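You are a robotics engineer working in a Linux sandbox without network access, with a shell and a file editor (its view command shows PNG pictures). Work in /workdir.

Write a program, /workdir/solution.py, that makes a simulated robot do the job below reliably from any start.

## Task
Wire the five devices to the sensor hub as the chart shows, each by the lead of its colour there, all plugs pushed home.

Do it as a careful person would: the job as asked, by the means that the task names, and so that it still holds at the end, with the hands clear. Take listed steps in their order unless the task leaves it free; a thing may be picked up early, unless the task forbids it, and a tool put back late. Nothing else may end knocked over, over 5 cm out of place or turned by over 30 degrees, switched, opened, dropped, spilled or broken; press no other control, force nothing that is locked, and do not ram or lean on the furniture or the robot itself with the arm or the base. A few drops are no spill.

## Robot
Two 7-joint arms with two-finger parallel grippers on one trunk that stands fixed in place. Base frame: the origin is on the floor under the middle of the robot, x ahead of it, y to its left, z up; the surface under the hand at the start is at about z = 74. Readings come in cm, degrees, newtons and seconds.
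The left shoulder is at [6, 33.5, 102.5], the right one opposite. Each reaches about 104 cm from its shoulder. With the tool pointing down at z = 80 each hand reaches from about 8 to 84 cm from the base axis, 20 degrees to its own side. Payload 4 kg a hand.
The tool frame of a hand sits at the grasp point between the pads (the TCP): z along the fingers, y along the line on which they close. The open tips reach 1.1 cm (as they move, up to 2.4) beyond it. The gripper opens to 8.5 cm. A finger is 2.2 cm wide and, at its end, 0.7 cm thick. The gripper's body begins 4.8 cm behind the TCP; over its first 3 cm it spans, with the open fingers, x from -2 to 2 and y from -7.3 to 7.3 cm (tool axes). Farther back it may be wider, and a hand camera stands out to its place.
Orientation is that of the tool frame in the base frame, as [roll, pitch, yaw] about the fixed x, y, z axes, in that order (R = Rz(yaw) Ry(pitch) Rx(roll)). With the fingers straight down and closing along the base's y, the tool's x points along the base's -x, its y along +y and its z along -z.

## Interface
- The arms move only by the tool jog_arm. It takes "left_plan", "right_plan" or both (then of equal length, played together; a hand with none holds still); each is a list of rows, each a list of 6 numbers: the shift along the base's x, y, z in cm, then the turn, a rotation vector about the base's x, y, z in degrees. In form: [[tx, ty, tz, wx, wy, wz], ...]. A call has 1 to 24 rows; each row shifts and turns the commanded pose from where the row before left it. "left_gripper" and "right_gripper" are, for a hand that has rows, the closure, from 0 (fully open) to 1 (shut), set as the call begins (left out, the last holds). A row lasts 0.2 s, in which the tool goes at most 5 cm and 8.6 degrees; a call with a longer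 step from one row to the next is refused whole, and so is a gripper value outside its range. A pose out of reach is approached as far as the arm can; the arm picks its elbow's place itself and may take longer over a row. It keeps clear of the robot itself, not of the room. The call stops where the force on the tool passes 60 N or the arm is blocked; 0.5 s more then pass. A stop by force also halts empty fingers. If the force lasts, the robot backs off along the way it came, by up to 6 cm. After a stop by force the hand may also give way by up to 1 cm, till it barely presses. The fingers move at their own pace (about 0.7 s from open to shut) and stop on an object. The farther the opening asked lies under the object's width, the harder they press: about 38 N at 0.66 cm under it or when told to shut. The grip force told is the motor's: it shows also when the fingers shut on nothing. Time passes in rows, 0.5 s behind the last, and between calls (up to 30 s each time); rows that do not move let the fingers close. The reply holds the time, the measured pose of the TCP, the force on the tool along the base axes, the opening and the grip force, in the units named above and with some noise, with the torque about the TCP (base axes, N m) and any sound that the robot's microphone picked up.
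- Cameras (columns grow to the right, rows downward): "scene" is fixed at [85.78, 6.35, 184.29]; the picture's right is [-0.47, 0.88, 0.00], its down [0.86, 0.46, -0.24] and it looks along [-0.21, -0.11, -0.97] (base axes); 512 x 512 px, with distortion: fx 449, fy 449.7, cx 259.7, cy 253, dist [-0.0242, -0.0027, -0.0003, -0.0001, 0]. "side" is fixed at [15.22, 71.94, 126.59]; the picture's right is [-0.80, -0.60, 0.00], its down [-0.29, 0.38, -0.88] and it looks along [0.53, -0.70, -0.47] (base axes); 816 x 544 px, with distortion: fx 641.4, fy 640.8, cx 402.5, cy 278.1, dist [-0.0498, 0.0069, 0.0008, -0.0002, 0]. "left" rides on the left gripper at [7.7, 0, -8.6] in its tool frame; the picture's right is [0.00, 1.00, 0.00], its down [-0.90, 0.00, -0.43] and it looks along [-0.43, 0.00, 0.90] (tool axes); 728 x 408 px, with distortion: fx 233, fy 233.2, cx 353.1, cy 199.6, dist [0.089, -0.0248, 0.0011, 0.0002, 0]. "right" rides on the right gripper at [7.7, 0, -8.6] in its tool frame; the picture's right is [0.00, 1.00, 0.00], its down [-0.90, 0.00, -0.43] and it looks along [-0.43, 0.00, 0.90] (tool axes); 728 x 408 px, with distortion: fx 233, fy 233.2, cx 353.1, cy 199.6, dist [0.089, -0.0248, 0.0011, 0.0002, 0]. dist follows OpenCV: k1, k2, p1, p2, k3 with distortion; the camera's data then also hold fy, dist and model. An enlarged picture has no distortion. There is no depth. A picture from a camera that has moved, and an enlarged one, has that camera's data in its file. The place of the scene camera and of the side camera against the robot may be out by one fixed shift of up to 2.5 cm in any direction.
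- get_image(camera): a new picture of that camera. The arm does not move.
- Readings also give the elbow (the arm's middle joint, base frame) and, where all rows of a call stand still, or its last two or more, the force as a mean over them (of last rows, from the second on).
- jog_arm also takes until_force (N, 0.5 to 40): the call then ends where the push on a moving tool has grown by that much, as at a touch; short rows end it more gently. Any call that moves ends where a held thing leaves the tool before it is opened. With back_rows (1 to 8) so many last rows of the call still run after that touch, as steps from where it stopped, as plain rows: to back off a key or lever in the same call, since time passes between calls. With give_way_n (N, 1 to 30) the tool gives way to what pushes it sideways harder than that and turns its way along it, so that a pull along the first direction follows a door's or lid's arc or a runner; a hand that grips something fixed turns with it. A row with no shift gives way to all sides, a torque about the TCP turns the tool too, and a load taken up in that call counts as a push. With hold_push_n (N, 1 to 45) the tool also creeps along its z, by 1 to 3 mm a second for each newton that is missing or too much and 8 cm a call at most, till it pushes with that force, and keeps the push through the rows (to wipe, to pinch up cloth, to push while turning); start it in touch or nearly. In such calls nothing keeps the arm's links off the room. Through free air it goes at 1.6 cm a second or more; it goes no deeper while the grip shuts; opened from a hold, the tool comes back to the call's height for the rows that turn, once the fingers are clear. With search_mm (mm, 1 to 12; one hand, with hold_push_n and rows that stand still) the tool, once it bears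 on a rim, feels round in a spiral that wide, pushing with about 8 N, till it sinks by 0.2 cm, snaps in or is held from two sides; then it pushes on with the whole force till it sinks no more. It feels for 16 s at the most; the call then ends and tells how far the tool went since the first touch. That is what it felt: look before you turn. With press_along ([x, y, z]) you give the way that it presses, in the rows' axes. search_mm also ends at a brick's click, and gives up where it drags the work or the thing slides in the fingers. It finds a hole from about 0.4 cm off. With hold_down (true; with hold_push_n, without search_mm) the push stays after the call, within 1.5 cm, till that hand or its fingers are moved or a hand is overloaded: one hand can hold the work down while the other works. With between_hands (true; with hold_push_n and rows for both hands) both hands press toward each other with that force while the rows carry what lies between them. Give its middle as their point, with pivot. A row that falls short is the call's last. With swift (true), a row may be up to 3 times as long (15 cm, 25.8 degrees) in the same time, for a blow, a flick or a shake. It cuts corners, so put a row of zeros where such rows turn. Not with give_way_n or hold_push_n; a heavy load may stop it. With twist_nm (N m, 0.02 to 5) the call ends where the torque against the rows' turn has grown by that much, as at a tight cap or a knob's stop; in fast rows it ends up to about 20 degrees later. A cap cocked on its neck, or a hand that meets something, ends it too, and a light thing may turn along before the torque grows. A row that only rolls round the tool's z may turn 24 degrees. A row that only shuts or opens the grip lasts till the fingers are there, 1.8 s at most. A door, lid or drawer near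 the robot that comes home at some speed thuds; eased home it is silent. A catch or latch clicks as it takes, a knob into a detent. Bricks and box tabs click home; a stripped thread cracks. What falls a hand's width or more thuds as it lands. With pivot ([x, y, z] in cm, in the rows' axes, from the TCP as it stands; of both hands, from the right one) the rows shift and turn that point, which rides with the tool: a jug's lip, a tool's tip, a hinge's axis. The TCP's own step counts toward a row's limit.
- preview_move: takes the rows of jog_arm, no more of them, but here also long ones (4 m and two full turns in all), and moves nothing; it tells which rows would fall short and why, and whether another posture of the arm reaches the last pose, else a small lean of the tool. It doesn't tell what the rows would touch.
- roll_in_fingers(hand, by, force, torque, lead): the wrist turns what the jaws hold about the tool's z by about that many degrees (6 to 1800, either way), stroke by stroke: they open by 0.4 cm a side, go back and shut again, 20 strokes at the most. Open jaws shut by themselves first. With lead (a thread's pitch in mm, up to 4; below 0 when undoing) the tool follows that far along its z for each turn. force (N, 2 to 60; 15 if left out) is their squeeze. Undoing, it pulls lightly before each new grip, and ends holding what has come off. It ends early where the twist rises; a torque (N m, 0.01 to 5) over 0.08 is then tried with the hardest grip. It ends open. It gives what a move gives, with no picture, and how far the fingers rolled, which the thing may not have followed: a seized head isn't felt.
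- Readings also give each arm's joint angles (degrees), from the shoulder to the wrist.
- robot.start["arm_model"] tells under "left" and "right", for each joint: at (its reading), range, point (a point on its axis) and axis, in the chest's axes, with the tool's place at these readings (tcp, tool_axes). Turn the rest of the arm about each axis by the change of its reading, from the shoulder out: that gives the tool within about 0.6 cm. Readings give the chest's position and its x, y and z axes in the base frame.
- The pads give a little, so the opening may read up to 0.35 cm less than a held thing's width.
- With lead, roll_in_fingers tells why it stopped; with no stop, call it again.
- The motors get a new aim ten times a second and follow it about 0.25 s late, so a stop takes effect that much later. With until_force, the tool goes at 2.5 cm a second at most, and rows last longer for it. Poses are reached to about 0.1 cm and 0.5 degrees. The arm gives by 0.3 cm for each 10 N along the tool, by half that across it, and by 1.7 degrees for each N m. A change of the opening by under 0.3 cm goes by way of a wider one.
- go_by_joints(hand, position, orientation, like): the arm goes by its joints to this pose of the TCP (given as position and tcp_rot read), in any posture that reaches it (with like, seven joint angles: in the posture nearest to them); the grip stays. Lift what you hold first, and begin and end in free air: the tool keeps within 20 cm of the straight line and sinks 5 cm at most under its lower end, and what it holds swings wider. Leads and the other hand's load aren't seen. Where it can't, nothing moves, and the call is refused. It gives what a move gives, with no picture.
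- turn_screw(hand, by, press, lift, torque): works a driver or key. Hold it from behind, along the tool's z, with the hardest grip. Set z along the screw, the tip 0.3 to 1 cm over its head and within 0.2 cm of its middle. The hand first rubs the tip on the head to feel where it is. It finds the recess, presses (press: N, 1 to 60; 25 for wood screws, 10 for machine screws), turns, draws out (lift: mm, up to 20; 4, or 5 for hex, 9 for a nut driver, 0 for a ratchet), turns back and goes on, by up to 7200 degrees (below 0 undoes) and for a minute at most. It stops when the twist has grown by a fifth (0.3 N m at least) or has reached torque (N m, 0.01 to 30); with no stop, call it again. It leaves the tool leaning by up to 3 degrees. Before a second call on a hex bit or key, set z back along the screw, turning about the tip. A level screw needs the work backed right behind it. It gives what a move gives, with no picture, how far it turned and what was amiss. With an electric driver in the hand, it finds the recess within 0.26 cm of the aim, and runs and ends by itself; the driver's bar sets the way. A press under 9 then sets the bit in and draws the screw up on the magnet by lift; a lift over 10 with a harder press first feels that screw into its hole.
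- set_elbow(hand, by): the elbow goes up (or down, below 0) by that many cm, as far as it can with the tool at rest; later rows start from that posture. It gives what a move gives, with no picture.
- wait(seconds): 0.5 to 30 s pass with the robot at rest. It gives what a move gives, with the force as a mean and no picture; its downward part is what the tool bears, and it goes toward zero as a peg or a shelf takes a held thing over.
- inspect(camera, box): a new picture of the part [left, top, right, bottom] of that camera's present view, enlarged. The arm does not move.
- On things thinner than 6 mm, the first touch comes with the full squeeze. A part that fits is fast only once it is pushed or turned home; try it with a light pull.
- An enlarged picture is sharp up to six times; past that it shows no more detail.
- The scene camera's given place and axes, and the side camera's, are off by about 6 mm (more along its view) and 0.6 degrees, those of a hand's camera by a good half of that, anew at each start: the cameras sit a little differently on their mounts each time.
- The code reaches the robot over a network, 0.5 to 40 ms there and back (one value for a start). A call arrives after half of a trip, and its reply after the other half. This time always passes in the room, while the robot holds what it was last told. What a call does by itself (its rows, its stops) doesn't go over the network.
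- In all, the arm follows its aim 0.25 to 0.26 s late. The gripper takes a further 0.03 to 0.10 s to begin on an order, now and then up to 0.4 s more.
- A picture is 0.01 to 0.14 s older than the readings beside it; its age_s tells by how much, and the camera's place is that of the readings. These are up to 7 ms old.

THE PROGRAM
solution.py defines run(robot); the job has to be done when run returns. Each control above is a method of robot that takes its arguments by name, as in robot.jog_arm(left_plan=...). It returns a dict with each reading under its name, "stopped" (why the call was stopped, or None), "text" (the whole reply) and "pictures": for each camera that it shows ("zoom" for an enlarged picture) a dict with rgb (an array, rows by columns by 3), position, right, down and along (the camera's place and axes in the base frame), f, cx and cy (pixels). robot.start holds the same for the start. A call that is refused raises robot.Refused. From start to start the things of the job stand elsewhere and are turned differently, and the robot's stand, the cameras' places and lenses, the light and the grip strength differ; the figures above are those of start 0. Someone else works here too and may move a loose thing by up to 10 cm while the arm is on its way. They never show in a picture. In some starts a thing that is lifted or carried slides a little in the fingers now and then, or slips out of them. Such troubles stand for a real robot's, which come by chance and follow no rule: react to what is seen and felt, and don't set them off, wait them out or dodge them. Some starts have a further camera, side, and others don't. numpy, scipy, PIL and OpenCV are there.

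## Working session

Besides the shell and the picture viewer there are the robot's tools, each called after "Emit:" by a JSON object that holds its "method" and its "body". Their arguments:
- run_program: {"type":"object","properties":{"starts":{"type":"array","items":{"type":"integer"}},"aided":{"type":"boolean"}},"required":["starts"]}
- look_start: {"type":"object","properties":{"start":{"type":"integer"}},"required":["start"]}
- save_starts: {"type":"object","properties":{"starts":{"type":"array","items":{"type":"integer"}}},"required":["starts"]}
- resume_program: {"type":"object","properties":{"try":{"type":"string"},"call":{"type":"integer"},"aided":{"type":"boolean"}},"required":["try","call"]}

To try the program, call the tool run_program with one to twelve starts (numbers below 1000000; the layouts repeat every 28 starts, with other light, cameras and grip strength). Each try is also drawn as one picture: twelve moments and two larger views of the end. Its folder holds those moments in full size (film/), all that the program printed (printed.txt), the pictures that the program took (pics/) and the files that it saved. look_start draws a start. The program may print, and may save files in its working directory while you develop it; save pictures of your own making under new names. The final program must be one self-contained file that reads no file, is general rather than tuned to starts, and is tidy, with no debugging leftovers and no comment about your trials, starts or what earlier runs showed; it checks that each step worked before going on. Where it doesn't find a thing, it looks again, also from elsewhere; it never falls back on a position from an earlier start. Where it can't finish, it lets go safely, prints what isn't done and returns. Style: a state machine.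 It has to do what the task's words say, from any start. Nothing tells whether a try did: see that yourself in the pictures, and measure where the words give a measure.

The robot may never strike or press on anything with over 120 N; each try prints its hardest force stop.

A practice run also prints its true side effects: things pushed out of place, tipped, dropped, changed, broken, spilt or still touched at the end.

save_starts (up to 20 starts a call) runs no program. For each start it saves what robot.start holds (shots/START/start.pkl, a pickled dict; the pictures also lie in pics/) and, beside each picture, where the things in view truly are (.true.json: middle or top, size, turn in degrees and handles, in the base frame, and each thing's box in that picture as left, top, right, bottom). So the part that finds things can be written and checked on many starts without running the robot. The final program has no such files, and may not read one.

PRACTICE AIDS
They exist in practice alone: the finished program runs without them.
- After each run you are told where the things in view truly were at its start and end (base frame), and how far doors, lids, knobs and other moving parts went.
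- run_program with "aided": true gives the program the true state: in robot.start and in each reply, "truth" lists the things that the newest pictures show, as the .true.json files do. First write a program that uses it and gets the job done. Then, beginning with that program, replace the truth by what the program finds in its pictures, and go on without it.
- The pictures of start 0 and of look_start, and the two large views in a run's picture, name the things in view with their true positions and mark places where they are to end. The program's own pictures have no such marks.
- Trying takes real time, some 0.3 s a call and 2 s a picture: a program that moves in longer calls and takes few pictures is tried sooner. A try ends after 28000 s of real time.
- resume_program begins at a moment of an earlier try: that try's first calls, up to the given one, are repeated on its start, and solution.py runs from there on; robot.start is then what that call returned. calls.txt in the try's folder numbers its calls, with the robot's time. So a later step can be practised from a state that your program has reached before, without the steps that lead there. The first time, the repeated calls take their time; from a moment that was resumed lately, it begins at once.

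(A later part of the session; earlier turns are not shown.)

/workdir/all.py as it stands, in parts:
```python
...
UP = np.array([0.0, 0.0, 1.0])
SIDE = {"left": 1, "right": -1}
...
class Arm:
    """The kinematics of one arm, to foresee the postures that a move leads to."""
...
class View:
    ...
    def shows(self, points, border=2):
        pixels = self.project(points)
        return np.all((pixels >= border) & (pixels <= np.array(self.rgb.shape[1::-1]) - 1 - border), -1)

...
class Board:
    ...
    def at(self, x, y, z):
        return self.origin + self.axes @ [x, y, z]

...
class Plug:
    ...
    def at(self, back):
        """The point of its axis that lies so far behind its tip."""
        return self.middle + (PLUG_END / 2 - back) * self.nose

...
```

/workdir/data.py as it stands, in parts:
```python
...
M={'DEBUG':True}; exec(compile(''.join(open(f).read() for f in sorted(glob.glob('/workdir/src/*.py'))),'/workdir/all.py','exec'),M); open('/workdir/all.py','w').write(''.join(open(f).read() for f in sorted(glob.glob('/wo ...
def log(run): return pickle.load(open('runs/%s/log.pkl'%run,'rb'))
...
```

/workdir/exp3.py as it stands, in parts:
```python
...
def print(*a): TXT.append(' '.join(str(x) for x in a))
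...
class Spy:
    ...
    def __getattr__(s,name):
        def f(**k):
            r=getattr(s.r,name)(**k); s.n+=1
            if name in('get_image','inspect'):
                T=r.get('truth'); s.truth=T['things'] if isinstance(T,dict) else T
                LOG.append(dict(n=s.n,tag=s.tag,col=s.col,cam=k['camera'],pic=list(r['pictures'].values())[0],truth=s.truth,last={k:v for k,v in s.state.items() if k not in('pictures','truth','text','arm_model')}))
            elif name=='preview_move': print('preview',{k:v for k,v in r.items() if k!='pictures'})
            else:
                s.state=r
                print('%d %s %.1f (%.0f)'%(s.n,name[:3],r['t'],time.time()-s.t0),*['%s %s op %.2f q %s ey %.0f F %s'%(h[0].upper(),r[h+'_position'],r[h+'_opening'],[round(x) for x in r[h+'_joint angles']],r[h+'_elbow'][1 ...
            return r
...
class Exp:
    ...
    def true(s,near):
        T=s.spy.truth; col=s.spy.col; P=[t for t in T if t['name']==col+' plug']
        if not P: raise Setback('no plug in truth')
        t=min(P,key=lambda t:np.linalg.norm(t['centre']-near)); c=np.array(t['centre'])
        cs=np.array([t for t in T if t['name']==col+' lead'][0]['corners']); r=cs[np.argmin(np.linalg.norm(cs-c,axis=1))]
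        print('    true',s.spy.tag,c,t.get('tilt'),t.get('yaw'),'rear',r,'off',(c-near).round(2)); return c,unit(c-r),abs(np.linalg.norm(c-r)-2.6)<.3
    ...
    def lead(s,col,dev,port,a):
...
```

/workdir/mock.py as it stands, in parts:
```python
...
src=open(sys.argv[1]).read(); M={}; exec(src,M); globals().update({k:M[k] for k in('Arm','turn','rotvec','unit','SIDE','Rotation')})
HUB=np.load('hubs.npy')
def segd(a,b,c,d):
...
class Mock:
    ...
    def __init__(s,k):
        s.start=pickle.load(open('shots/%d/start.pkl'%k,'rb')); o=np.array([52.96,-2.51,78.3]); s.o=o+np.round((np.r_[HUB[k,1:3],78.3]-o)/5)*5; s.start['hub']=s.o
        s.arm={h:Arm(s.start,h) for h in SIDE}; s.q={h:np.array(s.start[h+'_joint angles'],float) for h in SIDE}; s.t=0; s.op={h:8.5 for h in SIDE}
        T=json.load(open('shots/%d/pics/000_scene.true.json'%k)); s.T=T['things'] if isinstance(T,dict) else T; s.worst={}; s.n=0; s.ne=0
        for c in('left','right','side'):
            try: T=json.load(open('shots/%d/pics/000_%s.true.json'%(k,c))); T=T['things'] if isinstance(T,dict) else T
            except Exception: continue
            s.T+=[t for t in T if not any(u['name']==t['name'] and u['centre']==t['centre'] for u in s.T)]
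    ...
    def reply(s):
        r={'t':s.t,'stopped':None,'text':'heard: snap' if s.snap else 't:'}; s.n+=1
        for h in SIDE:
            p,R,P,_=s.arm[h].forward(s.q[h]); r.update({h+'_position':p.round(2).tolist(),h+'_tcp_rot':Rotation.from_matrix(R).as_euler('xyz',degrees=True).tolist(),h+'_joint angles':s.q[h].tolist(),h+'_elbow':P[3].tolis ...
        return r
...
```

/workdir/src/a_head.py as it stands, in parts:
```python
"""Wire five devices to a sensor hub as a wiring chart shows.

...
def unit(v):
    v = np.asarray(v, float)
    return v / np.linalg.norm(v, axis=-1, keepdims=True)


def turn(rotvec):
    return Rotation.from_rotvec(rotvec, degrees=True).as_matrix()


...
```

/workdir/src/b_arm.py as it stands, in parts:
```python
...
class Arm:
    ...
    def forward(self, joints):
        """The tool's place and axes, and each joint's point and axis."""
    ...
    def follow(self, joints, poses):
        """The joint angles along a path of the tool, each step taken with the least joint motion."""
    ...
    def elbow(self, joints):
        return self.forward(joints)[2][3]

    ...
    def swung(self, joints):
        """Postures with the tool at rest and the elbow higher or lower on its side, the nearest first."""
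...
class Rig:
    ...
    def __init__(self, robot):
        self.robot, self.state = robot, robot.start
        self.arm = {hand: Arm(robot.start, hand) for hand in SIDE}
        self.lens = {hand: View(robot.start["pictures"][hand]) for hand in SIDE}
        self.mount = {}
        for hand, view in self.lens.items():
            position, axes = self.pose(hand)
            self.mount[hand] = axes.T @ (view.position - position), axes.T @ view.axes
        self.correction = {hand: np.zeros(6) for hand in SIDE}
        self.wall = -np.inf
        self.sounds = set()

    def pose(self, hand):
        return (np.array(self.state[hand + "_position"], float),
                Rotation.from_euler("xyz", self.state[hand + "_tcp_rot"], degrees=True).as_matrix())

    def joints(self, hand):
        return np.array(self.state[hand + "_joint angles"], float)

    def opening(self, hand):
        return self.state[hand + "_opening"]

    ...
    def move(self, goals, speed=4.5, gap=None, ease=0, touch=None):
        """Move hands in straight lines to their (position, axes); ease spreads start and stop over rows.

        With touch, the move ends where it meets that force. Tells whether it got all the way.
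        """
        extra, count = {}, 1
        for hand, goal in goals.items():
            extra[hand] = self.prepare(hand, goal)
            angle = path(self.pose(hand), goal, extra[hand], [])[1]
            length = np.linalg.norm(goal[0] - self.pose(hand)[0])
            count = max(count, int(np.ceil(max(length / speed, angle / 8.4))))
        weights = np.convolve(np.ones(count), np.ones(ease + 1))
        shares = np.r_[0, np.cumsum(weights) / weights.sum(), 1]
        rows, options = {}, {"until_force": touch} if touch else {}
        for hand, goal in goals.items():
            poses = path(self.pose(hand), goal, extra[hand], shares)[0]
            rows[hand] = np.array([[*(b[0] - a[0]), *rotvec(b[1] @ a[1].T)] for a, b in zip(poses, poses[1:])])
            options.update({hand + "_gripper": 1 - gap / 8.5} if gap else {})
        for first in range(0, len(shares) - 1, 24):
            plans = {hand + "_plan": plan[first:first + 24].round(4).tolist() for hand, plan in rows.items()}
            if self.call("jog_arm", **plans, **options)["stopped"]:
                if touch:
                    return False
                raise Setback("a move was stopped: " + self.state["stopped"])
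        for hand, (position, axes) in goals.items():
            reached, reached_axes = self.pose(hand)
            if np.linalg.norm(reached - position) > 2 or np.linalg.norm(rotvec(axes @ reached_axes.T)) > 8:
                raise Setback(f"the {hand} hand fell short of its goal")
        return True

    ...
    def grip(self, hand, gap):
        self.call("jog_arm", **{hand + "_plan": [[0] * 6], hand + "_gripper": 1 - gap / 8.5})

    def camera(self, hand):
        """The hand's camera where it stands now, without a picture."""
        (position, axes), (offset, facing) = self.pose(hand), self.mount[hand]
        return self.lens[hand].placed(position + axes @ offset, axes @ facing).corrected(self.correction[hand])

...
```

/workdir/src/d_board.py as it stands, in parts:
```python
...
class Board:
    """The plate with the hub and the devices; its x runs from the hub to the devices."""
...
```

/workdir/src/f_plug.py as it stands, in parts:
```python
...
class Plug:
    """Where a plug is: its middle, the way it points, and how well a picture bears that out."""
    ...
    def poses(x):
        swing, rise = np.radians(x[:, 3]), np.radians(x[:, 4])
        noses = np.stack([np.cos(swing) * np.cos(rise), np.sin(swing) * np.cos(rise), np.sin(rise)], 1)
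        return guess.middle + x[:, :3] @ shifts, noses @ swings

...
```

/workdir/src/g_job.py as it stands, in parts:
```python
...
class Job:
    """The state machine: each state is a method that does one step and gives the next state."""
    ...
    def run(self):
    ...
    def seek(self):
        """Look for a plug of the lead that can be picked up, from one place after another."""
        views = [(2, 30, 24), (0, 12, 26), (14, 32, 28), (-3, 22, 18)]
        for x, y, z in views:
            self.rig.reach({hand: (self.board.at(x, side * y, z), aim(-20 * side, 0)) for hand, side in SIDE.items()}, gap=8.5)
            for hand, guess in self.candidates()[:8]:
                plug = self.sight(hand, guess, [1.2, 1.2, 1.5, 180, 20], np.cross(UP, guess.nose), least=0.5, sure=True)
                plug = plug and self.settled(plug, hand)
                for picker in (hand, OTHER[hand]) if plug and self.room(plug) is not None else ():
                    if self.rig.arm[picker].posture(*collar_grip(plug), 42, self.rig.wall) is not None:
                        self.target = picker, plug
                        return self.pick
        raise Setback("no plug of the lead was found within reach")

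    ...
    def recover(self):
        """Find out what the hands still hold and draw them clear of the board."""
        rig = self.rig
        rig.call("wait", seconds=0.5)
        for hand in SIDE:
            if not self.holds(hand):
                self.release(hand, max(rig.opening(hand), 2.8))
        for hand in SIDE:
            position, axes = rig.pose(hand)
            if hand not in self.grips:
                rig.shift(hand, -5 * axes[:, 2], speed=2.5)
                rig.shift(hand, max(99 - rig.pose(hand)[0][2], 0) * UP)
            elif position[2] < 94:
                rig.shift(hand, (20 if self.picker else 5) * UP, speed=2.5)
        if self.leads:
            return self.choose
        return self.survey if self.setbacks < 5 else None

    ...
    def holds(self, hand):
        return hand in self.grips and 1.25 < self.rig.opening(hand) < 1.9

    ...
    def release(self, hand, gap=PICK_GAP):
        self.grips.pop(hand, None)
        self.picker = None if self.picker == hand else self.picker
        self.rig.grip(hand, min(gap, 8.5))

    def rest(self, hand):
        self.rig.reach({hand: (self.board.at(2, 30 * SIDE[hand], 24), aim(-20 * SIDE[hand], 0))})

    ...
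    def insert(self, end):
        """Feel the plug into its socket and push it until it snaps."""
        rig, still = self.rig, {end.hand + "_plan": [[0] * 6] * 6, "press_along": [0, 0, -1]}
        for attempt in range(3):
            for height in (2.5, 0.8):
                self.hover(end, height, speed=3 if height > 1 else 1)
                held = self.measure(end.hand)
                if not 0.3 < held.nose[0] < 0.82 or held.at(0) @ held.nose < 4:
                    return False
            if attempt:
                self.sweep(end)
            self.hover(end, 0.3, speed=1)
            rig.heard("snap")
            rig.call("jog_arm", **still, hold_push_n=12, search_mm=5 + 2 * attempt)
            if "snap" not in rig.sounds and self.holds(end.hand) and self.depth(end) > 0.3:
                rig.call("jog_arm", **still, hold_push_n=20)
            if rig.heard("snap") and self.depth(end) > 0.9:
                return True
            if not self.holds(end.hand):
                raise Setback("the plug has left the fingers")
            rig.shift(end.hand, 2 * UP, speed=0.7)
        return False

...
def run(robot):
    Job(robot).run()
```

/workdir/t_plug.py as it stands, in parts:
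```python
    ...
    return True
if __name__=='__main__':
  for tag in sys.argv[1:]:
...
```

```bash
cd /workdir && python3 - <<'E'
def sub(f,a,b):
    s=open(f).read(); assert a in s,(f,a); open(f,'w').write(s.replace(a,b))
sub('src/g_job.py','''            if not self.holds(hand):
                self.release(hand, max(rig.opening(hand), 2.8))
''','''            if not self.holds(hand) and rig.opening(hand) < 2.4:
                self.release(hand, 2.8)
''')
sub('src/g_job.py',"self.rig.grip(hand, min(gap, 8.5))","self.rig.grip(hand, gap)")
E
cat > mock2.py <<'E'
"""kinematic mock of the real Job: python3 mock2.py starts"""
import sys,json,io,contextlib,traceback
from data import *
from multiprocessing import Pool
cv2.setNumThreads(1)
HUB=np.load('hubs.npy'); NAMES=['grey','black','yellow','green','orange']
def segd(a,b,c,d):
    t=np.linspace(0,1,12)[:,None]; return np.linalg.norm((a+t*(b-a))[:,None]-(c+t*(d-c))[None],axis=-1).min()
class Mock:
    class Refused(Exception): pass
    def __init__(s,k):
        s.start=pickle.load(open('shots/%d/start.pkl'%k,'rb')); o=np.array([52.96,-2.51,78.3]); s.o=o+np.round((np.r_[HUB[k,1:3],78.3]-o)/5)*5
        s.arm={h:Arm(s.start,h) for h in SIDE}; s.q={h:np.array(s.start[h+'_joint angles'],float) for h in SIDE}; s.t=0; s.op={h:8.5 for h in SIDE}; s.T=[]; s.worst={}; s.n=0; s.ne=s.nt=0; s.snap=False; s.log=[]
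        for c in('scene','left','right','side'):
            try: T=json.load(open('shots/%d/pics/000_%s.true.json'%(k,c))); T=T['things'] if isinstance(T,dict) else T
            except Exception: continue
            s.T+=[t for t in T if not any(u['name']==t['name'] and u['centre']==t['centre'] for u in s.T)]
    def where(s):
        f=sys._getframe(); out=[]
        while f:
            if isinstance(f.f_locals.get('self'),Job) and f.f_code.co_name!='run': out.append('%s:%d'%(f.f_code.co_name,f.f_lineno))
            f=f.f_back
        return out[-1] if out else ''
    def note(s,key,v):
        if key not in s.worst or v<s.worst[key][0]: s.worst[key]=(round(float(v),1),s.where())
    def check(s):
        S={}
        for h in SIDE:
            q=s.q[h]; a=s.arm[h]; p,R,P,_=a.forward(q); m=np.minimum(q-a.range[:,0],a.range[:,1]-q)
            s.note(h[0]+'j2',q[1]) if q[1]<8 else 0; s.note(h[0]+'j6',q[5]) if q[5]<8 else 0; s.note(h[0]+'lim%d'%(m.argmin()+1),m.min()) if m.min()<5 else 0
            S[h]=[(P[1],P[3],5.5),(P[3],P[5],4.6),(P[5],p-13*R[:,2],4.6)]
            if h=='right': s.note('wall',min(P[3,1]-7.5,P[5,1]-5,(p+R@[7.7,0,-8.6])[1]-3)-(s.o[1]-61.5))
        s.note('arms',min(segd(a,b,c,d)-r-u for a,b,r in S['left'] for c,d,u in S['right']))
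    def reply(s,what='',hands=()):
        r={'t':s.t,'stopped':None,'text':'heard: snap' if s.snap else 't:'}; s.n+=1; s.snap=False
        for h in SIDE:
            p,R,P,_=s.arm[h].forward(s.q[h]); r.update({h+'_position':p.round(2).tolist(),h+'_tcp_rot':Rotation.from_matrix(R).as_euler('xyz',degrees=True).tolist(),h+'_joint angles':s.q[h].tolist(),h+'_elbow':P[3].tolist(),h+'_opening':max(s.op[h],1.5),h+'_wrist_force':[0,0,0]})
        if what: s.log.append('%.0f %s %s '%(s.t,what,s.where())+' '.join('%s %s q %s ey %.0f'%(h[0],r[h+'_position'],s.q[h].round().astype(int).tolist(),r[h+'_elbow'][1]) for h in hands))
        return r
    def jog_arm(s,**k):
        tr={}; s.snap='hold_push_n' in k
        for h in SIDE:
            if h+'_gripper' in k: s.op[h]=8.5*(1-k[h+'_gripper'])
            if h+'_plan' in k:
                p,R,_,_=s.arm[h].forward(s.q[h]); poses=[]; assert len(k[h+'_plan'])<=24
                if s.snap: p=p-1.55*UP; s.t+=10
                for row in k[h+'_plan']:
                    assert np.linalg.norm(row[:3])<=5 and np.linalg.norm(row[3:])<=8.6,row
                    for i in range(2): p=p+np.array(row[:3])/2; R=turn(np.array(row[3:])/2)@R; poses.append((p,R))
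                tr[h]=s.arm[h].follow(s.q[h],poses); s.note(h[0]+'-speed',-np.abs(np.diff(np.vstack([s.q[h],tr[h]]),axis=0)).max()*10)
        for i in range(1,len(poses),2):
            for h in tr: s.q[h]=tr[h][i]
            s.check()
        s.t+=len(poses)*.1+.6; return s.reply('jog',tr)
    def go_by_joints(s,hand,position,orientation,like):
        q0=s.q[hand]; R=Rotation.from_euler('xyz',orientation,degrees=True).as_matrix(); q1=s.arm[hand].follow(np.array(like),[(np.array(position),R)]*3)[-1]; s.nt+=1
        for t in np.linspace(0,1,12):
            s.q[hand]=q0+t*(q1-q0); s.check(); p,R,_,_=s.arm[hand].forward(s.q[hand])
            if abs(position[2]-103)<.01: s.note('cable',min(np.linalg.norm((p+R@v)[:2]-[52.6,0.7*s.o[1]+.75-SIDE[hand]*5.6]) for v in([0,0,1],[9,0,-8.6],[0,6,-6],[0,-6,-6])))
            s.note('travelz',p[2]-78.3)
        s.t+=1+np.abs(q1-q0).max()/22; return s.reply('GO',[hand])
    def set_elbow(s,hand,by):
        a=s.arm[hand]; z=a.elbow(s.q[hand])[2]+by; s.q[hand]=min([s.q[hand]]+a.swung(s.q[hand]),key=lambda q:abs(a.elbow(q)[2]-z)); s.check(); s.t+=1.2; s.ne+=1; return s.reply('elbow',[hand])
    def wait(s,seconds): s.t+=seconds; return s.reply()
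    def get_image(s,camera): return dict(s.reply(),pictures={camera:s.start['pictures'][camera]})
    def inspect(s,camera,box): return dict(s.reply(),pictures={'zoom':s.start['pictures'][camera]})
def trial(k,prep=None):
    m=Mock(k); ch=[t for t in m.T if t['name']=='wiring chart'][0]
    class C(Chart):
        def __init__(s,v): s.place=np.r_[ch['centre'][:2],87.65,((ch.get('yaw',0)+45)%90-45)]
        def lead_colours(s): return np.ones((5,3)),np.ones(3)
        def mismatch(s,*a): return np.array([1-np.eye(5),1-np.eye(5)[[2,0,4,1,3]]])
    M.update(find_hub=lambda v:Board(m.o,0),calibrate=lambda b,v:(b,{h:np.zeros(6) for h in SIDE}),Chart=C)
    class J(Job):
        def candidates(s):
            col=NAMES[s.lead.row]; cs=np.array([t for t in m.T if t['name']==col+' lead'][0]['corners']); c=np.array(min([t for t in m.T if t['name']==col+' plug'],key=lambda t:t['centre'][0])['centre'])
            n=unit((c-cs[np.argmin(np.linalg.norm(cs-c,axis=1))])*[1,1,0]); return [('left' if c[1]>m.o[1] else 'right',Plug(c,n))]
        def sight(s,hand,guess,reach,*a,**k):
            cam=s.rig.camera(hand); m.t+=1.3
            if not cam.shows(np.array([guess.at(0),guess.at(5.6)])).all(): m.note('unseen',0)
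            return Plug(guess.middle,guess.nose,.7)
        def nudge(s,*a): m.note('nudge',-abs(a[2])); return Job.nudge(s,*a)
    f=io.StringIO()
    with contextlib.redirect_stdout(f):
        j=J(m)
        if prep: prep(j,m)
        j.run()
    return m,'%d %s t %.0f elb %d go %d %s %s'%(k,m.o[:2].round(),m.t,m.ne,m.nt,' '.join('%s=%s(%s)'%(a,*b) for a,b in m.worst.items()),f.getvalue()[:400])
def line(k): return trial(k)[1]
if __name__=='__main__':
    ks=[int(a) for a in sys.argv[1:]] or range(28)
    if len(ks)==1: m,l=trial(ks[0]); print('\n'.join(m.log)); print(l)
    else:
        with Pool(2) as p:
            for l in p.imap(line,ks): print(l,flush=True)
E
time python3 mock2.py 0 | sed -n '1,75p;$p' | cut -c1-400
```

```text
2 jog survey:822 l [55.96, 11.74, 100.3] q [5, 38, -36, 66, 21, 81, 142] ey 31 r [55.96, -12.26, 100.3] q [-6, 48, -65, 66, 42, 89, 129] ey -37
3 jog survey:822 l [55.96, 12.75, 92.3] q [-23, 45, -50, 88, 5, 50, 162] ey 45 r [55.96, -13.25, 92.3] q [-31, 60, -77, 88, 37, 58, 138] ey -53
5 jog survey:822 l [55.96, 13.74, 92.3] q [16, 32, -18, 90, 28, 53, 108] ey 27 r [55.96, -14.26, 92.3] q [-2, 40, -51, 90, 50, 64, 92] ey -35
7 jog survey:826 l [60.96, 11.75, 106.0] q [21, 17, -14, 101, 52, 35, 109] ey 29 r [60.96, -12.25, 106.0] q [-6, 24, -53, 101, 70, 48, 98] ey -36
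11 GO seek:858 l [54.96, 27.49, 102.3] q [-27, 40, -66, 75, 36, 86, 165] ey 46
12 elbow seek:858 r [60.96, -12.25, 106.0] q [-10, 27, -60, 100, 74, 52, 97] ey -37
14 jog seek:858 l [54.96, 27.49, 102.3] q [-27, 40, -66, 75, 36, 86, 165] ey 46 r [54.96, -32.51, 102.3] q [-35, 44, -74, 76, 42, 90, 166] ey -50
16 jog pick:871 r [54.96, -32.51, 102.3] q [-35, 44, -74, 76, 42, 90, 166] ey -50
17 jog pick:872 l [54.96, 27.49, 102.3] q [-27, 40, -66, 75, 36, 86, 165] ey 46
27 GO pick:873 l [41.46, 29.24, 101.0] q [-42, 18, -61, 102, 17, 70, -27] ey 42
28 jog pick:874 l [41.46, 29.24, 85.55] q [-29, 32, -48, 118, 34, 45, -42] ey 44
31 jog pick:877 l [41.45, 29.23, 79.55] q [-22, 38, -40, 122, 43, 35, -50] ey 43
33 jog pick:885 l [41.46, 29.24, 78.15] q [-21, 40, -37, 122, 45, 33, -52] ey 43
35 jog pick:886 l [41.46, 29.24, 76.55] q [-19, 41, -35, 123, 48, 30, -54] ey 42
36 jog pick:888 l [41.46, 29.24, 76.55] q [-19, 41, -35, 123, 48, 30, -54] ey 42
38 jog pick:890 l [46.45, 29.43, 98.55] q [-34, 26, -56, 97, 23, 69, -30] ey 44
41 jog hand_over:898 l [50.0, 27.49, 119.0] q [-39, 29, -64, 60, 7, 99, -19] ey 46
43 jog hand_over:903 r [54.96, -32.51, 102.3] q [-35, 44, -74, 76, 42, 90, 166] ey -50
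46 GO hand_over:904 r [47.11, -16.45, 127.46] q [-39, 19, -78, 60, 9, 92, 150] ey -42
49 jog hand_over:905 l [47.28, 0.34, 119.63] q [-44, 50, -97, 99, -2, 33, 37] ey 56
52 jog hand_over:910 r [47.12, -4.46, 127.46] q [-9, 23, -69, 53, 19, 92, 134] ey -36
54 jog hand_over:913 r [47.88, -3.3, 124.46] q [-9, 23, -68, 59, 20, 86, 133] ey -37
56 jog hand_over:914 r [48.26, -2.7, 122.92] q [-9, 24, -68, 61, 20, 83, 133] ey -37
56 jog hand_over:915 r [48.26, -2.7, 122.92] q [-9, 24, -68, 61, 20, 83, 133] ey -37
57 jog hand_over:916 l [47.28, 0.34, 119.63] q [-44, 50, -97, 99, -2, 33, 37] ey 56
58 jog hand_over:917 l [46.79, 5.96, 121.69] q [-52, 51, -102, 97, -3, 42, 37] ey 59
59 jog catch:930 l [46.79, 5.96, 121.69] q [-52, 51, -102, 97, -3, 42, 37] ey 59
64 GO catch:931 l [51.0, 8.99, 103.0] q [-19, 50, -101, 104, 78, 81, 104] ey 44
67 jog catch:941 l [45.58, -3.33, 97.3] q [1, 53, -90, 110, 90, 76, 89] ey 34
71 jog catch:943 l [51.92, -6.29, 97.3] q [3, 57, -87, 98, 92, 75, 99] ey 32
74 jog catch:945 l [51.92, -6.29, 97.3] q [3, 57, -87, 98, 92, 75, 99] ey 32
74 jog catch:946 l [51.92, -6.29, 97.3] q [3, 57, -87, 98, 92, 75, 99] ey 32
76 jog catch:947 l [53.0, 8.99, 101.0] q [-19, 51, -97, 109, 86, 76, 99] ey 45 r [53.0, -11.0, 105.0] q [-17, 17, -59, 106, 45, 39, 129] ey -37
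78 jog plug_in:956 l [60.96, -1.51, 98.3] q [-9, 63, -92, 90, 90, 69, 128] ey 40 r [52.96, -18.51, 98.3] q [-31, 19, -58, 119, 49, 22, 138] ey -41
79 jog plug_in:960 l [62.34, -2.08, 86.5] q [-7, 73, -84, 95, 104, 62, 120] ey 39
82 jog plug_in:960 l [62.35, -2.07, 84.8] q [-7, 74, -82, 96, 106, 61, 119] ey 39
84 jog plug_in:960 l [62.34, -2.08, 84.3] q [-7, 75, -82, 96, 106, 61, 118] ey 39
96 jog plug_in:960 l [62.34, -2.08, 82.75] q [-7, 76, -81, 96, 108, 60, 117] ey 39
97 jog plug_in:964 l [62.34, -2.08, 82.75] q [-7, 76, -81, 96, 108, 60, 117] ey 39
98 jog plug_in:966 l [59.52, -0.11, 87.66] q [-10, 71, -85, 102, 103, 63, 116] ey 41
99 jog plug_in:967 l [57.17, 1.53, 98.76] q [-14, 61, -95, 99, 89, 69, 123] ey 43
101 jog plug_in:969 l [58.96, 23.49, 102.3] q [-31, 57, -99, 84, 68, 90, 137] ey 52
102 jog plug_in:959 r [50.72, -11.04, 96.6] q [3, 18, -39, 118, 64, 30, 100] ey -33
104 jog plug_in:960 r [52.22, -11.05, 86.1] q [12, 32, -28, 124, 104, 28, 60] ey -29
107 jog plug_in:960 r [52.21, -11.04, 84.41] q [12, 35, -29, 124, 110, 30, 54] ey -29
109 jog plug_in:960 r [52.22, -11.04, 83.9] q [12, 36, -29, 125, 112, 31, 53] ey -29
121 jog plug_in:960 r [52.22, -11.04, 82.35] q [12, 39, -30, 125, 116, 33, 49] ey -28
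121 jog plug_in:964 r [52.22, -11.04, 82.35] q [12, 39, -30, 125, 116, 33, 49] ey -28
123 jog plug_in:966 r [48.83, -11.63, 87.26] q [13, 28, -30, 129, 104, 29, 57] ey -29
124 jog plug_in:967 r [47.7, -11.83, 95.9] q [7, 14, -35, 123, 65, 27, 96] ey -32
128 GO seek:858 r [54.96, -32.51, 102.3] q [-35, 45, -76, 76, 44, 91, 165] ey -51
129 jog seek:858 l [54.96, 27.49, 102.3] q [-29, 58, -97, 75, 60, 104, 149] ey 51 r [54.96, -32.51, 102.3] q [-35, 45, -76, 76, 44, 91, 165] ey -51
132 jog pick:871 l [54.96, 27.49, 102.3] q [-29, 58, -97, 75, 60, 104, 149] ey 51
132 jog pick:872 r [54.96, -32.51, 102.3] q [-35, 45, -76, 76, 44, 91, 165] ey -51
140 GO pick:873 r [46.19, -45.76, 101.0] q [-38, 20, -27, 92, 9, 71, 22] ey -42
142 jog pick:874 r [46.19, -45.75, 85.55] q [-34, 31, -23, 107, 17, 45, 15] ey -46
144 jog pick:877 r [46.2, -45.76, 79.55] q [-31, 38, -20, 110, 21, 36, 12] ey -47
146 jog pick:885 r [46.19, -45.76, 78.15] q [-31, 39, -19, 110, 21, 34, 11] ey -47
148 jog pick:886 r [46.19, -45.75, 76.55] q [-30, 41, -17, 111, 22, 31, 10] ey -47
149 jog pick:888 r [46.19, -45.75, 76.55] q [-30, 41, -17, 111, 22, 31, 10] ey -47
151 jog pick:890 r [51.06, -44.63, 98.55] q [-32, 27, -26, 86, 12, 70, 17] ey -43
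154 jog hand_over:898 r [50.0, -32.51, 119.0] q [-30, 22, -30, 58, -9, 103, 0] ey -41
156 jog hand_over:903 l [54.96, 27.49, 102.3] q [-29, 58, -97, 75, 60, 104, 149] ey 51
160 GO hand_over:904 l [47.11, 14.44, 127.46] q [-35, 21, -80, 60, 13, 92, 145] ey 42
163 jog hand_over:905 r [47.28, -2.36, 119.63] q [-40, 24, -60, 99, -57, 55, 82] ey -45
166 jog hand_over:910 l [47.12, 2.44, 127.46] q [-4, 25, -70, 51, 24, 92, 131] ey 35
169 jog hand_over:913 l [47.88, 1.27, 124.46] q [-5, 26, -70, 57, 24, 87, 130] ey 36
170 jog hand_over:914 l [48.26, 0.68, 122.92] q [-5, 26, -69, 59, 24, 84, 129] ey 36
171 jog hand_over:915 l [48.26, 0.68, 122.92] q [-5, 26, -69, 59, 24, 84, 129] ey 36
171 jog hand_over:916 r [47.28, -2.36, 119.63] q [-40, 24, -60, 99, -57, 55, 82] ey -45
173 jog hand_over:917 r [46.79, -7.97, 121.68] q [-49, 22, -60, 97, -55, 66, 81] ey -45
173 jog catch:930 r [46.79, -7.97, 121.68] q [-49, 22, -60, 97, -55, 66, 81] ey -45
180 GO catch:931 r [51.0, -11.01, 103.0] q [-23, 47, -99, 106, 75, 76, 106] ey -46
183 jog catch:941 r [45.58, 1.32, 97.3] q [-3, 49, -88, 112, 88, 71, 90] ey -36
188 jog catch:943 r [51.92, 4.28, 97.3] q [0, 53, -85, 101, 90, 70, 100] ey -34
0 [53. -3.] t 605 elb 9 go 17 l-speed=-99.8(seek:858) r-speed=-121.3(plug_in:967) wall=1.9(plug_in:966) arms=7.9(catch:947) travelz=17.6(seek:858) cable=12.2(catch:931) 
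real	0m22.674s
user	0m22.412s
sys	0m0.225s
```

```bash
cd /workdir && sed -i 's/aim(-20 \* side, 0)) for hand, side in SIDE.items()}, gap=8.5)/aim(-35 * side, 0)) for hand, side in SIDE.items()}, gap=8.5)/; s/self.board.at(2, 30 \* SIDE\[hand\], 24), aim(-20 \* SIDE\[hand\], 0)/self.board.at(2, 30 * SIDE[hand], 24), aim(-35 * SIDE[hand], 0)/' src/g_job.py && time python3 mock2.py | cut -c1-420
```

```text
0 [53. -3.] t 651 elb 7 go 21 l-speed=-94.3(plug_in:967) r-speed=-121.3(plug_in:967) wall=1.7(seek:858) arms=7.9(catch:947) travelz=17.6(seek:858) cable=12.2(catch:931) rlim7=2.1(pick:873) 
1 [48. -8.] t 624 elb 10 go 18 l-speed=-97.0(seek:858) r-speed=-128.1(plug_in:967) wall=1.7(pick:873) arms=7.9(catch:947) travelz=5.8(survey:822) cable=12.2(catch:931) rlim7=1.2(seek:858) unseen=0.0(seek:860) 
2 [53.  7.] t 797 elb 15 go 26 l-speed=-119.5(plug_in:967) r-speed=-67.1(plug_in:969) wall=0.4(survey:822) arms=7.9(catch:947) travelz=11.4(survey:822) nudge=-0.6(pick:882) cable=12.2(catch:931) rlim7=3.2(pick:873) lj6=4.8(plug_in:964) 
3 [48. -3.] t 729 elb 12 go 23 l-speed=-126.5(plug_in:967) r-speed=-146.1(plug_in:967) wall=-1.6(plug_in:969) arms=7.9(catch:947) travelz=14.0(survey:822) cable=12.2(catch:931) nudge=-0.6(pick:882) multiprocessing.pool.RemoteTraceback: 
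"""
Traceback (most recent call last):
  File "/workdir/mock2.py", line 89, in line
    def line(k): return trial(k)[1]
                        ~~~~~^^^
  File "/workdir/mock2.py", line 68, in trial
    m=Mock(k); ch=[t for t in m.T if t['name']=='wiring chart'][0]
                  ~~~~~~~~~~~~~~~~~~~~~~~~~~~~~~~~~~~~~~~~~~~~~^^^
IndexError: list index out of range
"""

The above exception was the direct cause of the following exception:

Traceback (most recent call last):
  File "/workdir/mock2.py", line 95, in <module>
    for l in p.imap(line,ks): print(l,flush=True)
             ~~~~~~^^^^^^^^^
IndexError: list index out of range

real	0m56.961s
user	1m50.128s
sys	0m0.302s
```

```bash
cd /workdir && sed -i "s/ch=\[t for t in m.T if t\['name'\]=='wiring chart'\]\[0\]/ch=([t for t in m.T if t['name']=='wiring chart']+[dict(centre=m.o+[27,0,0])])[0]/" mock2.py && python3 mock2.py 27 | grep -v "plug_in:96[04]\|hand_over:91[3-6]\|catch:94[3-6]\|pick:88" | awk '{ if ($0 ~ / r \[/ || $0 ~ /GO/) print }' | cut -c1-200 | head -90
```

```text
2 jog survey:822 l [45.96, 19.24, 100.3] q [-16, 26, -51, 92, 21, 72, 141] ey 39 r [45.96, -4.75, 100.3] q [11, 32, -42, 79, 22, 77, 127] ey -30
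3 elbow survey:822 r [45.96, -4.75, 100.3] q [14, 31, -35, 79, 17, 76, 130] ey -28
4 jog survey:822 l [45.96, 20.25, 92.3] q [-44, 40, -62, 108, 7, 45, 166] ey 52 r [45.96, -5.76, 92.3] q [-17, 36, -50, 105, -1, 37, 157] ey -41
10 GO survey:822 r [45.96, -6.75, 92.3] q [-1, 59, -87, 98, 72, 91, 60] ey -35
12 jog survey:822 l [45.96, 21.24, 92.3] q [1, 20, -31, 113, 32, 45, 104] ey 33 r [45.96, -6.76, 92.3] q [-1, 59, -87, 98, 72, 91, 60] ey -35
15 jog survey:826 l [57.0, 19.25, 106.0] q [-20, 13, -53, 112, 62, 34, 106] ey 37 r [57.0, -4.75, 106.0] q [-3, 49, -90, 98, 93, 88, 85] ey -36
27 GO seek:858 l [44.96, 42.49, 102.3] q [-51, 21, -51, 93, 17, 74, -149] ey 45
40 GO seek:858 r [44.96, -17.51, 102.3] q [25, 16, 5, 91, -1, 72, -165] ey -28
41 jog seek:858 l [44.96, 42.49, 102.3] q [-51, 21, -51, 93, 17, 74, -149] ey 45 r [44.96, -17.51, 102.3] q [25, 16, 5, 91, -1, 72, -165] ey -28
43 jog pick:871 r [44.96, -17.51, 102.3] q [25, 16, 5, 91, -1, 72, -165] ey -28
52 GO pick:873 l [35.25, 45.1, 101.0] q [-83, 13, -71, 108, 13, 68, 7] ey 42
68 jog hand_over:903 r [44.96, -17.51, 102.3] q [25, 16, 5, 91, -1, 72, -165] ey -28
83 GO hand_over:904 r [47.11, -5.95, 127.46] q [-12, 21, -67, 55, 16, 91, 137] ey -37
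90 jog hand_over:910 r [47.12, 6.05, 127.46] q [18, 30, -59, 39, 29, 96, 126] ey -28
102 GO catch:931 l [51.0, 19.49, 103.0] q [-46, 27, -87, 111, 52, 47, 131] ey 47
114 jog catch:947 l [53.0, 19.49, 101.0] q [-43, 24, -78, 116, 60, 36, 125] ey 45 r [53.0, -0.5, 105.0] q [8, 24, -50, 96, 53, 49, 115] ey -31
116 jog plug_in:956 l [50.96, 13.49, 98.3] q [-39, 33, -81, 118, 64, 32, 137] ey 48 r [42.96, -3.51, 98.3] q [8, 15, -49, 119, 61, 34, 99] ey -32
142 jog plug_in:959 r [40.72, 3.96, 96.6] q [31, 26, -44, 110, 66, 53, 77] ey -24
162 jog plug_in:966 r [38.82, 3.36, 87.27] q [39, 35, -37, 119, 84, 49, 54] ey -19
163 jog plug_in:967 r [37.69, 3.16, 95.91] q [34, 24, -44, 114, 66, 53, 72] ey -24
178 GO seek:858 l [44.96, 42.49, 102.3] q [-51, 21, -51, 93, 17, 74, -149] ey 45
180 jog seek:858 l [44.96, 42.49, 102.3] q [-51, 21, -51, 93, 17, 74, -149] ey 45 r [44.96, -17.51, 102.3] q [-20, 29, -65, 90, 27, 78, 167] ey -41
183 jog pick:872 r [44.96, -17.51, 102.3] q [-20, 29, -65, 90, 27, 78, 167] ey -41
194 GO pick:873 r [45.27, -14.56, 101.0] q [-10, 28, -53, 89, 23, 75, -51] ey -37
196 jog pick:874 r [45.26, -14.57, 85.55] q [-4, 39, -45, 104, 34, 52, -61] ey -36
198 jog pick:877 r [45.27, -14.56, 79.55] q [-1, 44, -39, 107, 40, 44, -65] ey -34
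206 jog pick:877 r [45.09, -16.86, 79.55] q [-4, 43, -40, 109, 40, 43, -64] ey -36
213 jog pick:890 r [50.08, -17.24, 98.55] q [-11, 33, -51, 85, 26, 74, -47] ey -38
214 elbow hand_over:898 r [50.08, -17.24, 98.55] q [-4, 29, -37, 85, 18, 71, -40] ey -35
217 jog hand_over:898 r [50.0, -17.51, 119.0] q [-19, 24, -45, 60, -2, 95, -23] ey -39
235 GO hand_over:904 l [47.11, 24.94, 127.46] q [-54, 17, -75, 61, 1, 95, 165] ey 43
236 elbow hand_over:905 r [50.0, -17.51, 119.0] q [-2, 19, -14, 61, -15, 97, -13] ey -34
239 jog hand_over:905 r [47.28, 8.15, 119.63] q [-12, 21, -40, 96, -68, 49, 82] ey -37
249 jog hand_over:917 r [46.78, 2.53, 121.68] q [-20, 17, -39, 97, -67, 59, 82] ey -38
249 jog catch:930 r [46.78, 2.53, 121.68] q [-20, 17, -39, 97, -67, 59, 82] ey -38
257 GO catch:931 r [51.0, -0.51, 103.0] q [-3, 45, -86, 95, 75, 76, 102] ey -36
260 jog catch:941 r [45.58, 11.82, 97.3] q [16, 50, -78, 97, 87, 72, 91] ey -25
270 jog catch:947 l [53.0, 19.5, 105.0] q [-43, 14, -70, 111, 33, 33, 149] ey 40 r [53.0, -0.5, 101.0] q [-4, 46, -83, 100, 82, 71, 97] ey -36
273 jog plug_in:956 l [42.96, 18.48, 98.3] q [-18, 12, -68, 126, 62, 47, 79] ey 37 r [50.96, 1.49, 98.3] q [-10, 51, -88, 106, 86, 62, 112] ey -40
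295 jog plug_in:966 r [49.52, 0.08, 88.26] q [-6, 53, -73, 117, 101, 51, 94] ey -38
296 elbow plug_in:967 r [49.52, 0.08, 88.26] q [1, 41, -55, 117, 98, 34, 90] ey -33
297 jog plug_in:967 r [47.17, -1.56, 99.36] q [-13, 28, -71, 113, 66, 37, 119] ey -38
298 elbow plug_in:969 r [47.17, -1.56, 99.36] q [-3, 20, -54, 113, 51, 27, 130] ey -35
300 jog plug_in:969 r [48.96, -13.51, 102.3] q [-16, 24, -60, 96, 31, 61, 143] ey -38
333 GO seek:858 l [44.96, 42.49, 102.3] q [-51, 21, -51, 93, 17, 74, -149] ey 45
348 GO seek:858 r [44.96, -17.51, 102.3] q [25, 16, 5, 91, -1, 72, -165] ey -28
349 jog seek:858 l [44.96, 42.49, 102.3] q [-51, 21, -51, 93, 17, 74, -149] ey 45 r [44.96, -17.51, 102.3] q [25, 16, 5, 91, -1, 72, -165] ey -28
352 jog pick:872 r [44.96, -17.51, 102.3] q [25, 16, 5, 91, -1, 72, -165] ey -28
356 jog recover:1038 r [44.96, -17.51, 107.3] q [25, 15, 5, 84, -1, 81, -165] ey -29
357 jog recover:1039 r [44.96, -17.51, 107.3] q [25, 15, 5, 84, -1, 81, -165] ey -29
358 jog seek:858 l [44.96, 42.49, 102.3] q [-51, 21, -51, 93, 17, 74, -149] ey 45 r [44.96, -17.51, 102.3] q [25, 16, 5, 91, -1, 72, -165] ey -28
361 jog pick:872 r [44.96, -17.51, 102.3] q [25, 16, 5, 91, -1, 72, -165] ey -28
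365 jog recover:1038 r [44.96, -17.51, 107.3] q [25, 15, 5, 84, -1, 81, -165] ey -29
366 jog recover:1039 r [44.96, -17.51, 107.3] q [25, 15, 5, 84, -1, 81, -165] ey -29
367 jog seek:858 l [44.96, 42.49, 102.3] q [-51, 21, -51, 93, 17, 74, -149] ey 45 r [44.96, -17.51, 102.3] q [25, 16, 5, 91, -1, 72, -165] ey -28
370 jog pick:872 r [44.96, -17.51, 102.3] q [25, 16, 5, 91, -1, 72, -165] ey -28
374 jog recover:1038 r [44.96, -17.51, 107.3] q [25, 15, 5, 84, -1, 81, -165] ey -29
375 jog recover:1039 r [44.96, -17.51, 107.3] q [25, 15, 5, 84, -1, 81, -165] ey -29
377 jog seek:858 l [44.96, 42.49, 102.3] q [-51, 21, -51, 93, 17, 74, -149] ey 45 r [44.96, -17.51, 102.3] q [25, 16, 5, 91, -1, 72, -165] ey -28
380 jog pick:872 r [44.96, -17.51, 102.3] q [25, 16, 5, 91, -1, 72, -165] ey -28
384 jog recover:1038 r [44.96, -17.51, 107.3] q [25, 15, 5, 84, -1, 81, -165] ey -29
385 jog recover:1039 r [44.96, -17.51, 107.3] q [25, 15, 5, 84, -1, 81, -165] ey -29
386 jog seek:858 l [44.96, 42.49, 102.3] q [-51, 21, -51, 93, 17, 74, -149] ey 45 r [44.96, -17.51, 102.3] q [25, 16, 5, 91, -1, 72, -165] ey -28
389 jog pick:872 r [44.96, -17.51, 102.3] q [25, 16, 5, 91, -1, 72, -165] ey -28
393 jog recover:1038 r [44.96, -17.51, 107.3] q [25, 15, 5, 84, -1, 81, -165] ey -29
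394 jog recover:1039 r [44.96, -17.51, 107.3] q [25, 15, 5, 84, -1, 81, -165] ey -29
395 jog seek:858 l [44.96, 42.49, 102.3] q [-51, 21, -51, 93, 17, 74, -149] ey 45 r [44.96, -17.51, 102.3] q [25, 16, 5, 91, -1, 72, -165] ey -28
398 jog pick:872 r [44.96, -17.51, 102.3] q [25, 16, 5, 91, -1, 72, -165] ey -28
402 jog recover:1038 r [44.96, -17.51, 107.3] q [25, 15, 5, 84, -1, 81, -165] ey -29
403 jog recover:1039 r [44.96, -17.51, 107.3] q [25, 15, 5, 84, -1, 81, -165] ey -29
404 jog seek:858 l [44.96, 42.49, 102.3] q [-51, 21, -51, 93, 17, 74, -149] ey 45 r [44.96, -17.51, 102.3] q [25, 16, 5, 91, -1, 72, -165] ey -28
407 jog pick:872 r [44.96, -17.51, 102.3] q [25, 16, 5, 91, -1, 72, -165] ey -28
411 jog recover:1038 r [44.96, -17.51, 107.3] q [25, 15, 5, 84, -1, 81, -165] ey -29
412 jog recover:1039 r [44.96, -17.51, 107.3] q [25, 15, 5, 84, -1, 81, -165] ey -29
413 jog seek:858 l [44.96, 42.49, 102.3] q [-51, 21, -51, 93, 17, 74, -149] ey 45 r [44.96, -17.51, 102.3] q [25, 16, 5, 91, -1, 72, -165] ey -28
416 jog pick:872 r [44.96, -17.51, 102.3] q [25, 16, 5, 91, -1, 72, -165] ey -28
420 jog recover:1038 r [44.96, -17.51, 107.3] q [25, 15, 5, 84, -1, 81, -165] ey -29
421 jog recover:1039 r [44.96, -17.51, 107.3] q [25, 15, 5, 84, -1, 81, -165] ey -29
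423 jog seek:858 l [44.96, 42.49, 102.3] q [-51, 21, -51, 93, 17, 74, -149] ey 45 r [44.96, -17.51, 102.3] q [25, 16, 5, 91, -1, 72, -165] ey -28
426 jog pick:872 r [44.96, -17.51, 102.3] q [25, 16, 5, 91, -1, 72, -165] ey -28
432 GO pick:873 r [34.66, -15.88, 101.0] q [-20, 14, -61, 106, 13, 68, -49] ey -37
433 jog pick:874 r [34.66, -15.88, 85.55] q [-4, 29, -47, 122, 32, 42, -68] ey -35
436 jog pick:877 r [34.65, -15.88, 79.55] q [3, 35, -37, 126, 42, 32, -77] ey -32
443 jog pick:890 r [39.65, -16.26, 98.55] q [-16, 22, -57, 102, 20, 67, -51] ey -38
444 elbow hand_over:898 r [39.65, -16.26, 98.55] q [-1, 16, -35, 103, 10, 64, -42] ey -34
447 jog hand_over:898 r [50.0, -17.51, 119.0] q [-15, 22, -37, 60, -6, 95, -20] ey -38
465 GO hand_over:904 l [47.11, 24.94, 127.46] q [-54, 17, -75, 61, 1, 95, 165] ey 43
466 elbow hand_over:905 r [50.0, -17.51, 119.0] q [-6, 20, -21, 60, -13, 96, -15] ey -35
470 jog hand_over:905 r [47.27, 8.14, 119.63] q [-19, 24, -51, 96, -62, 45, 80] ey -39
479 elbow hand_over:917 r [47.27, 8.14, 119.63] q [-14, 22, -44, 96, -66, 48, 82] ey -37
```

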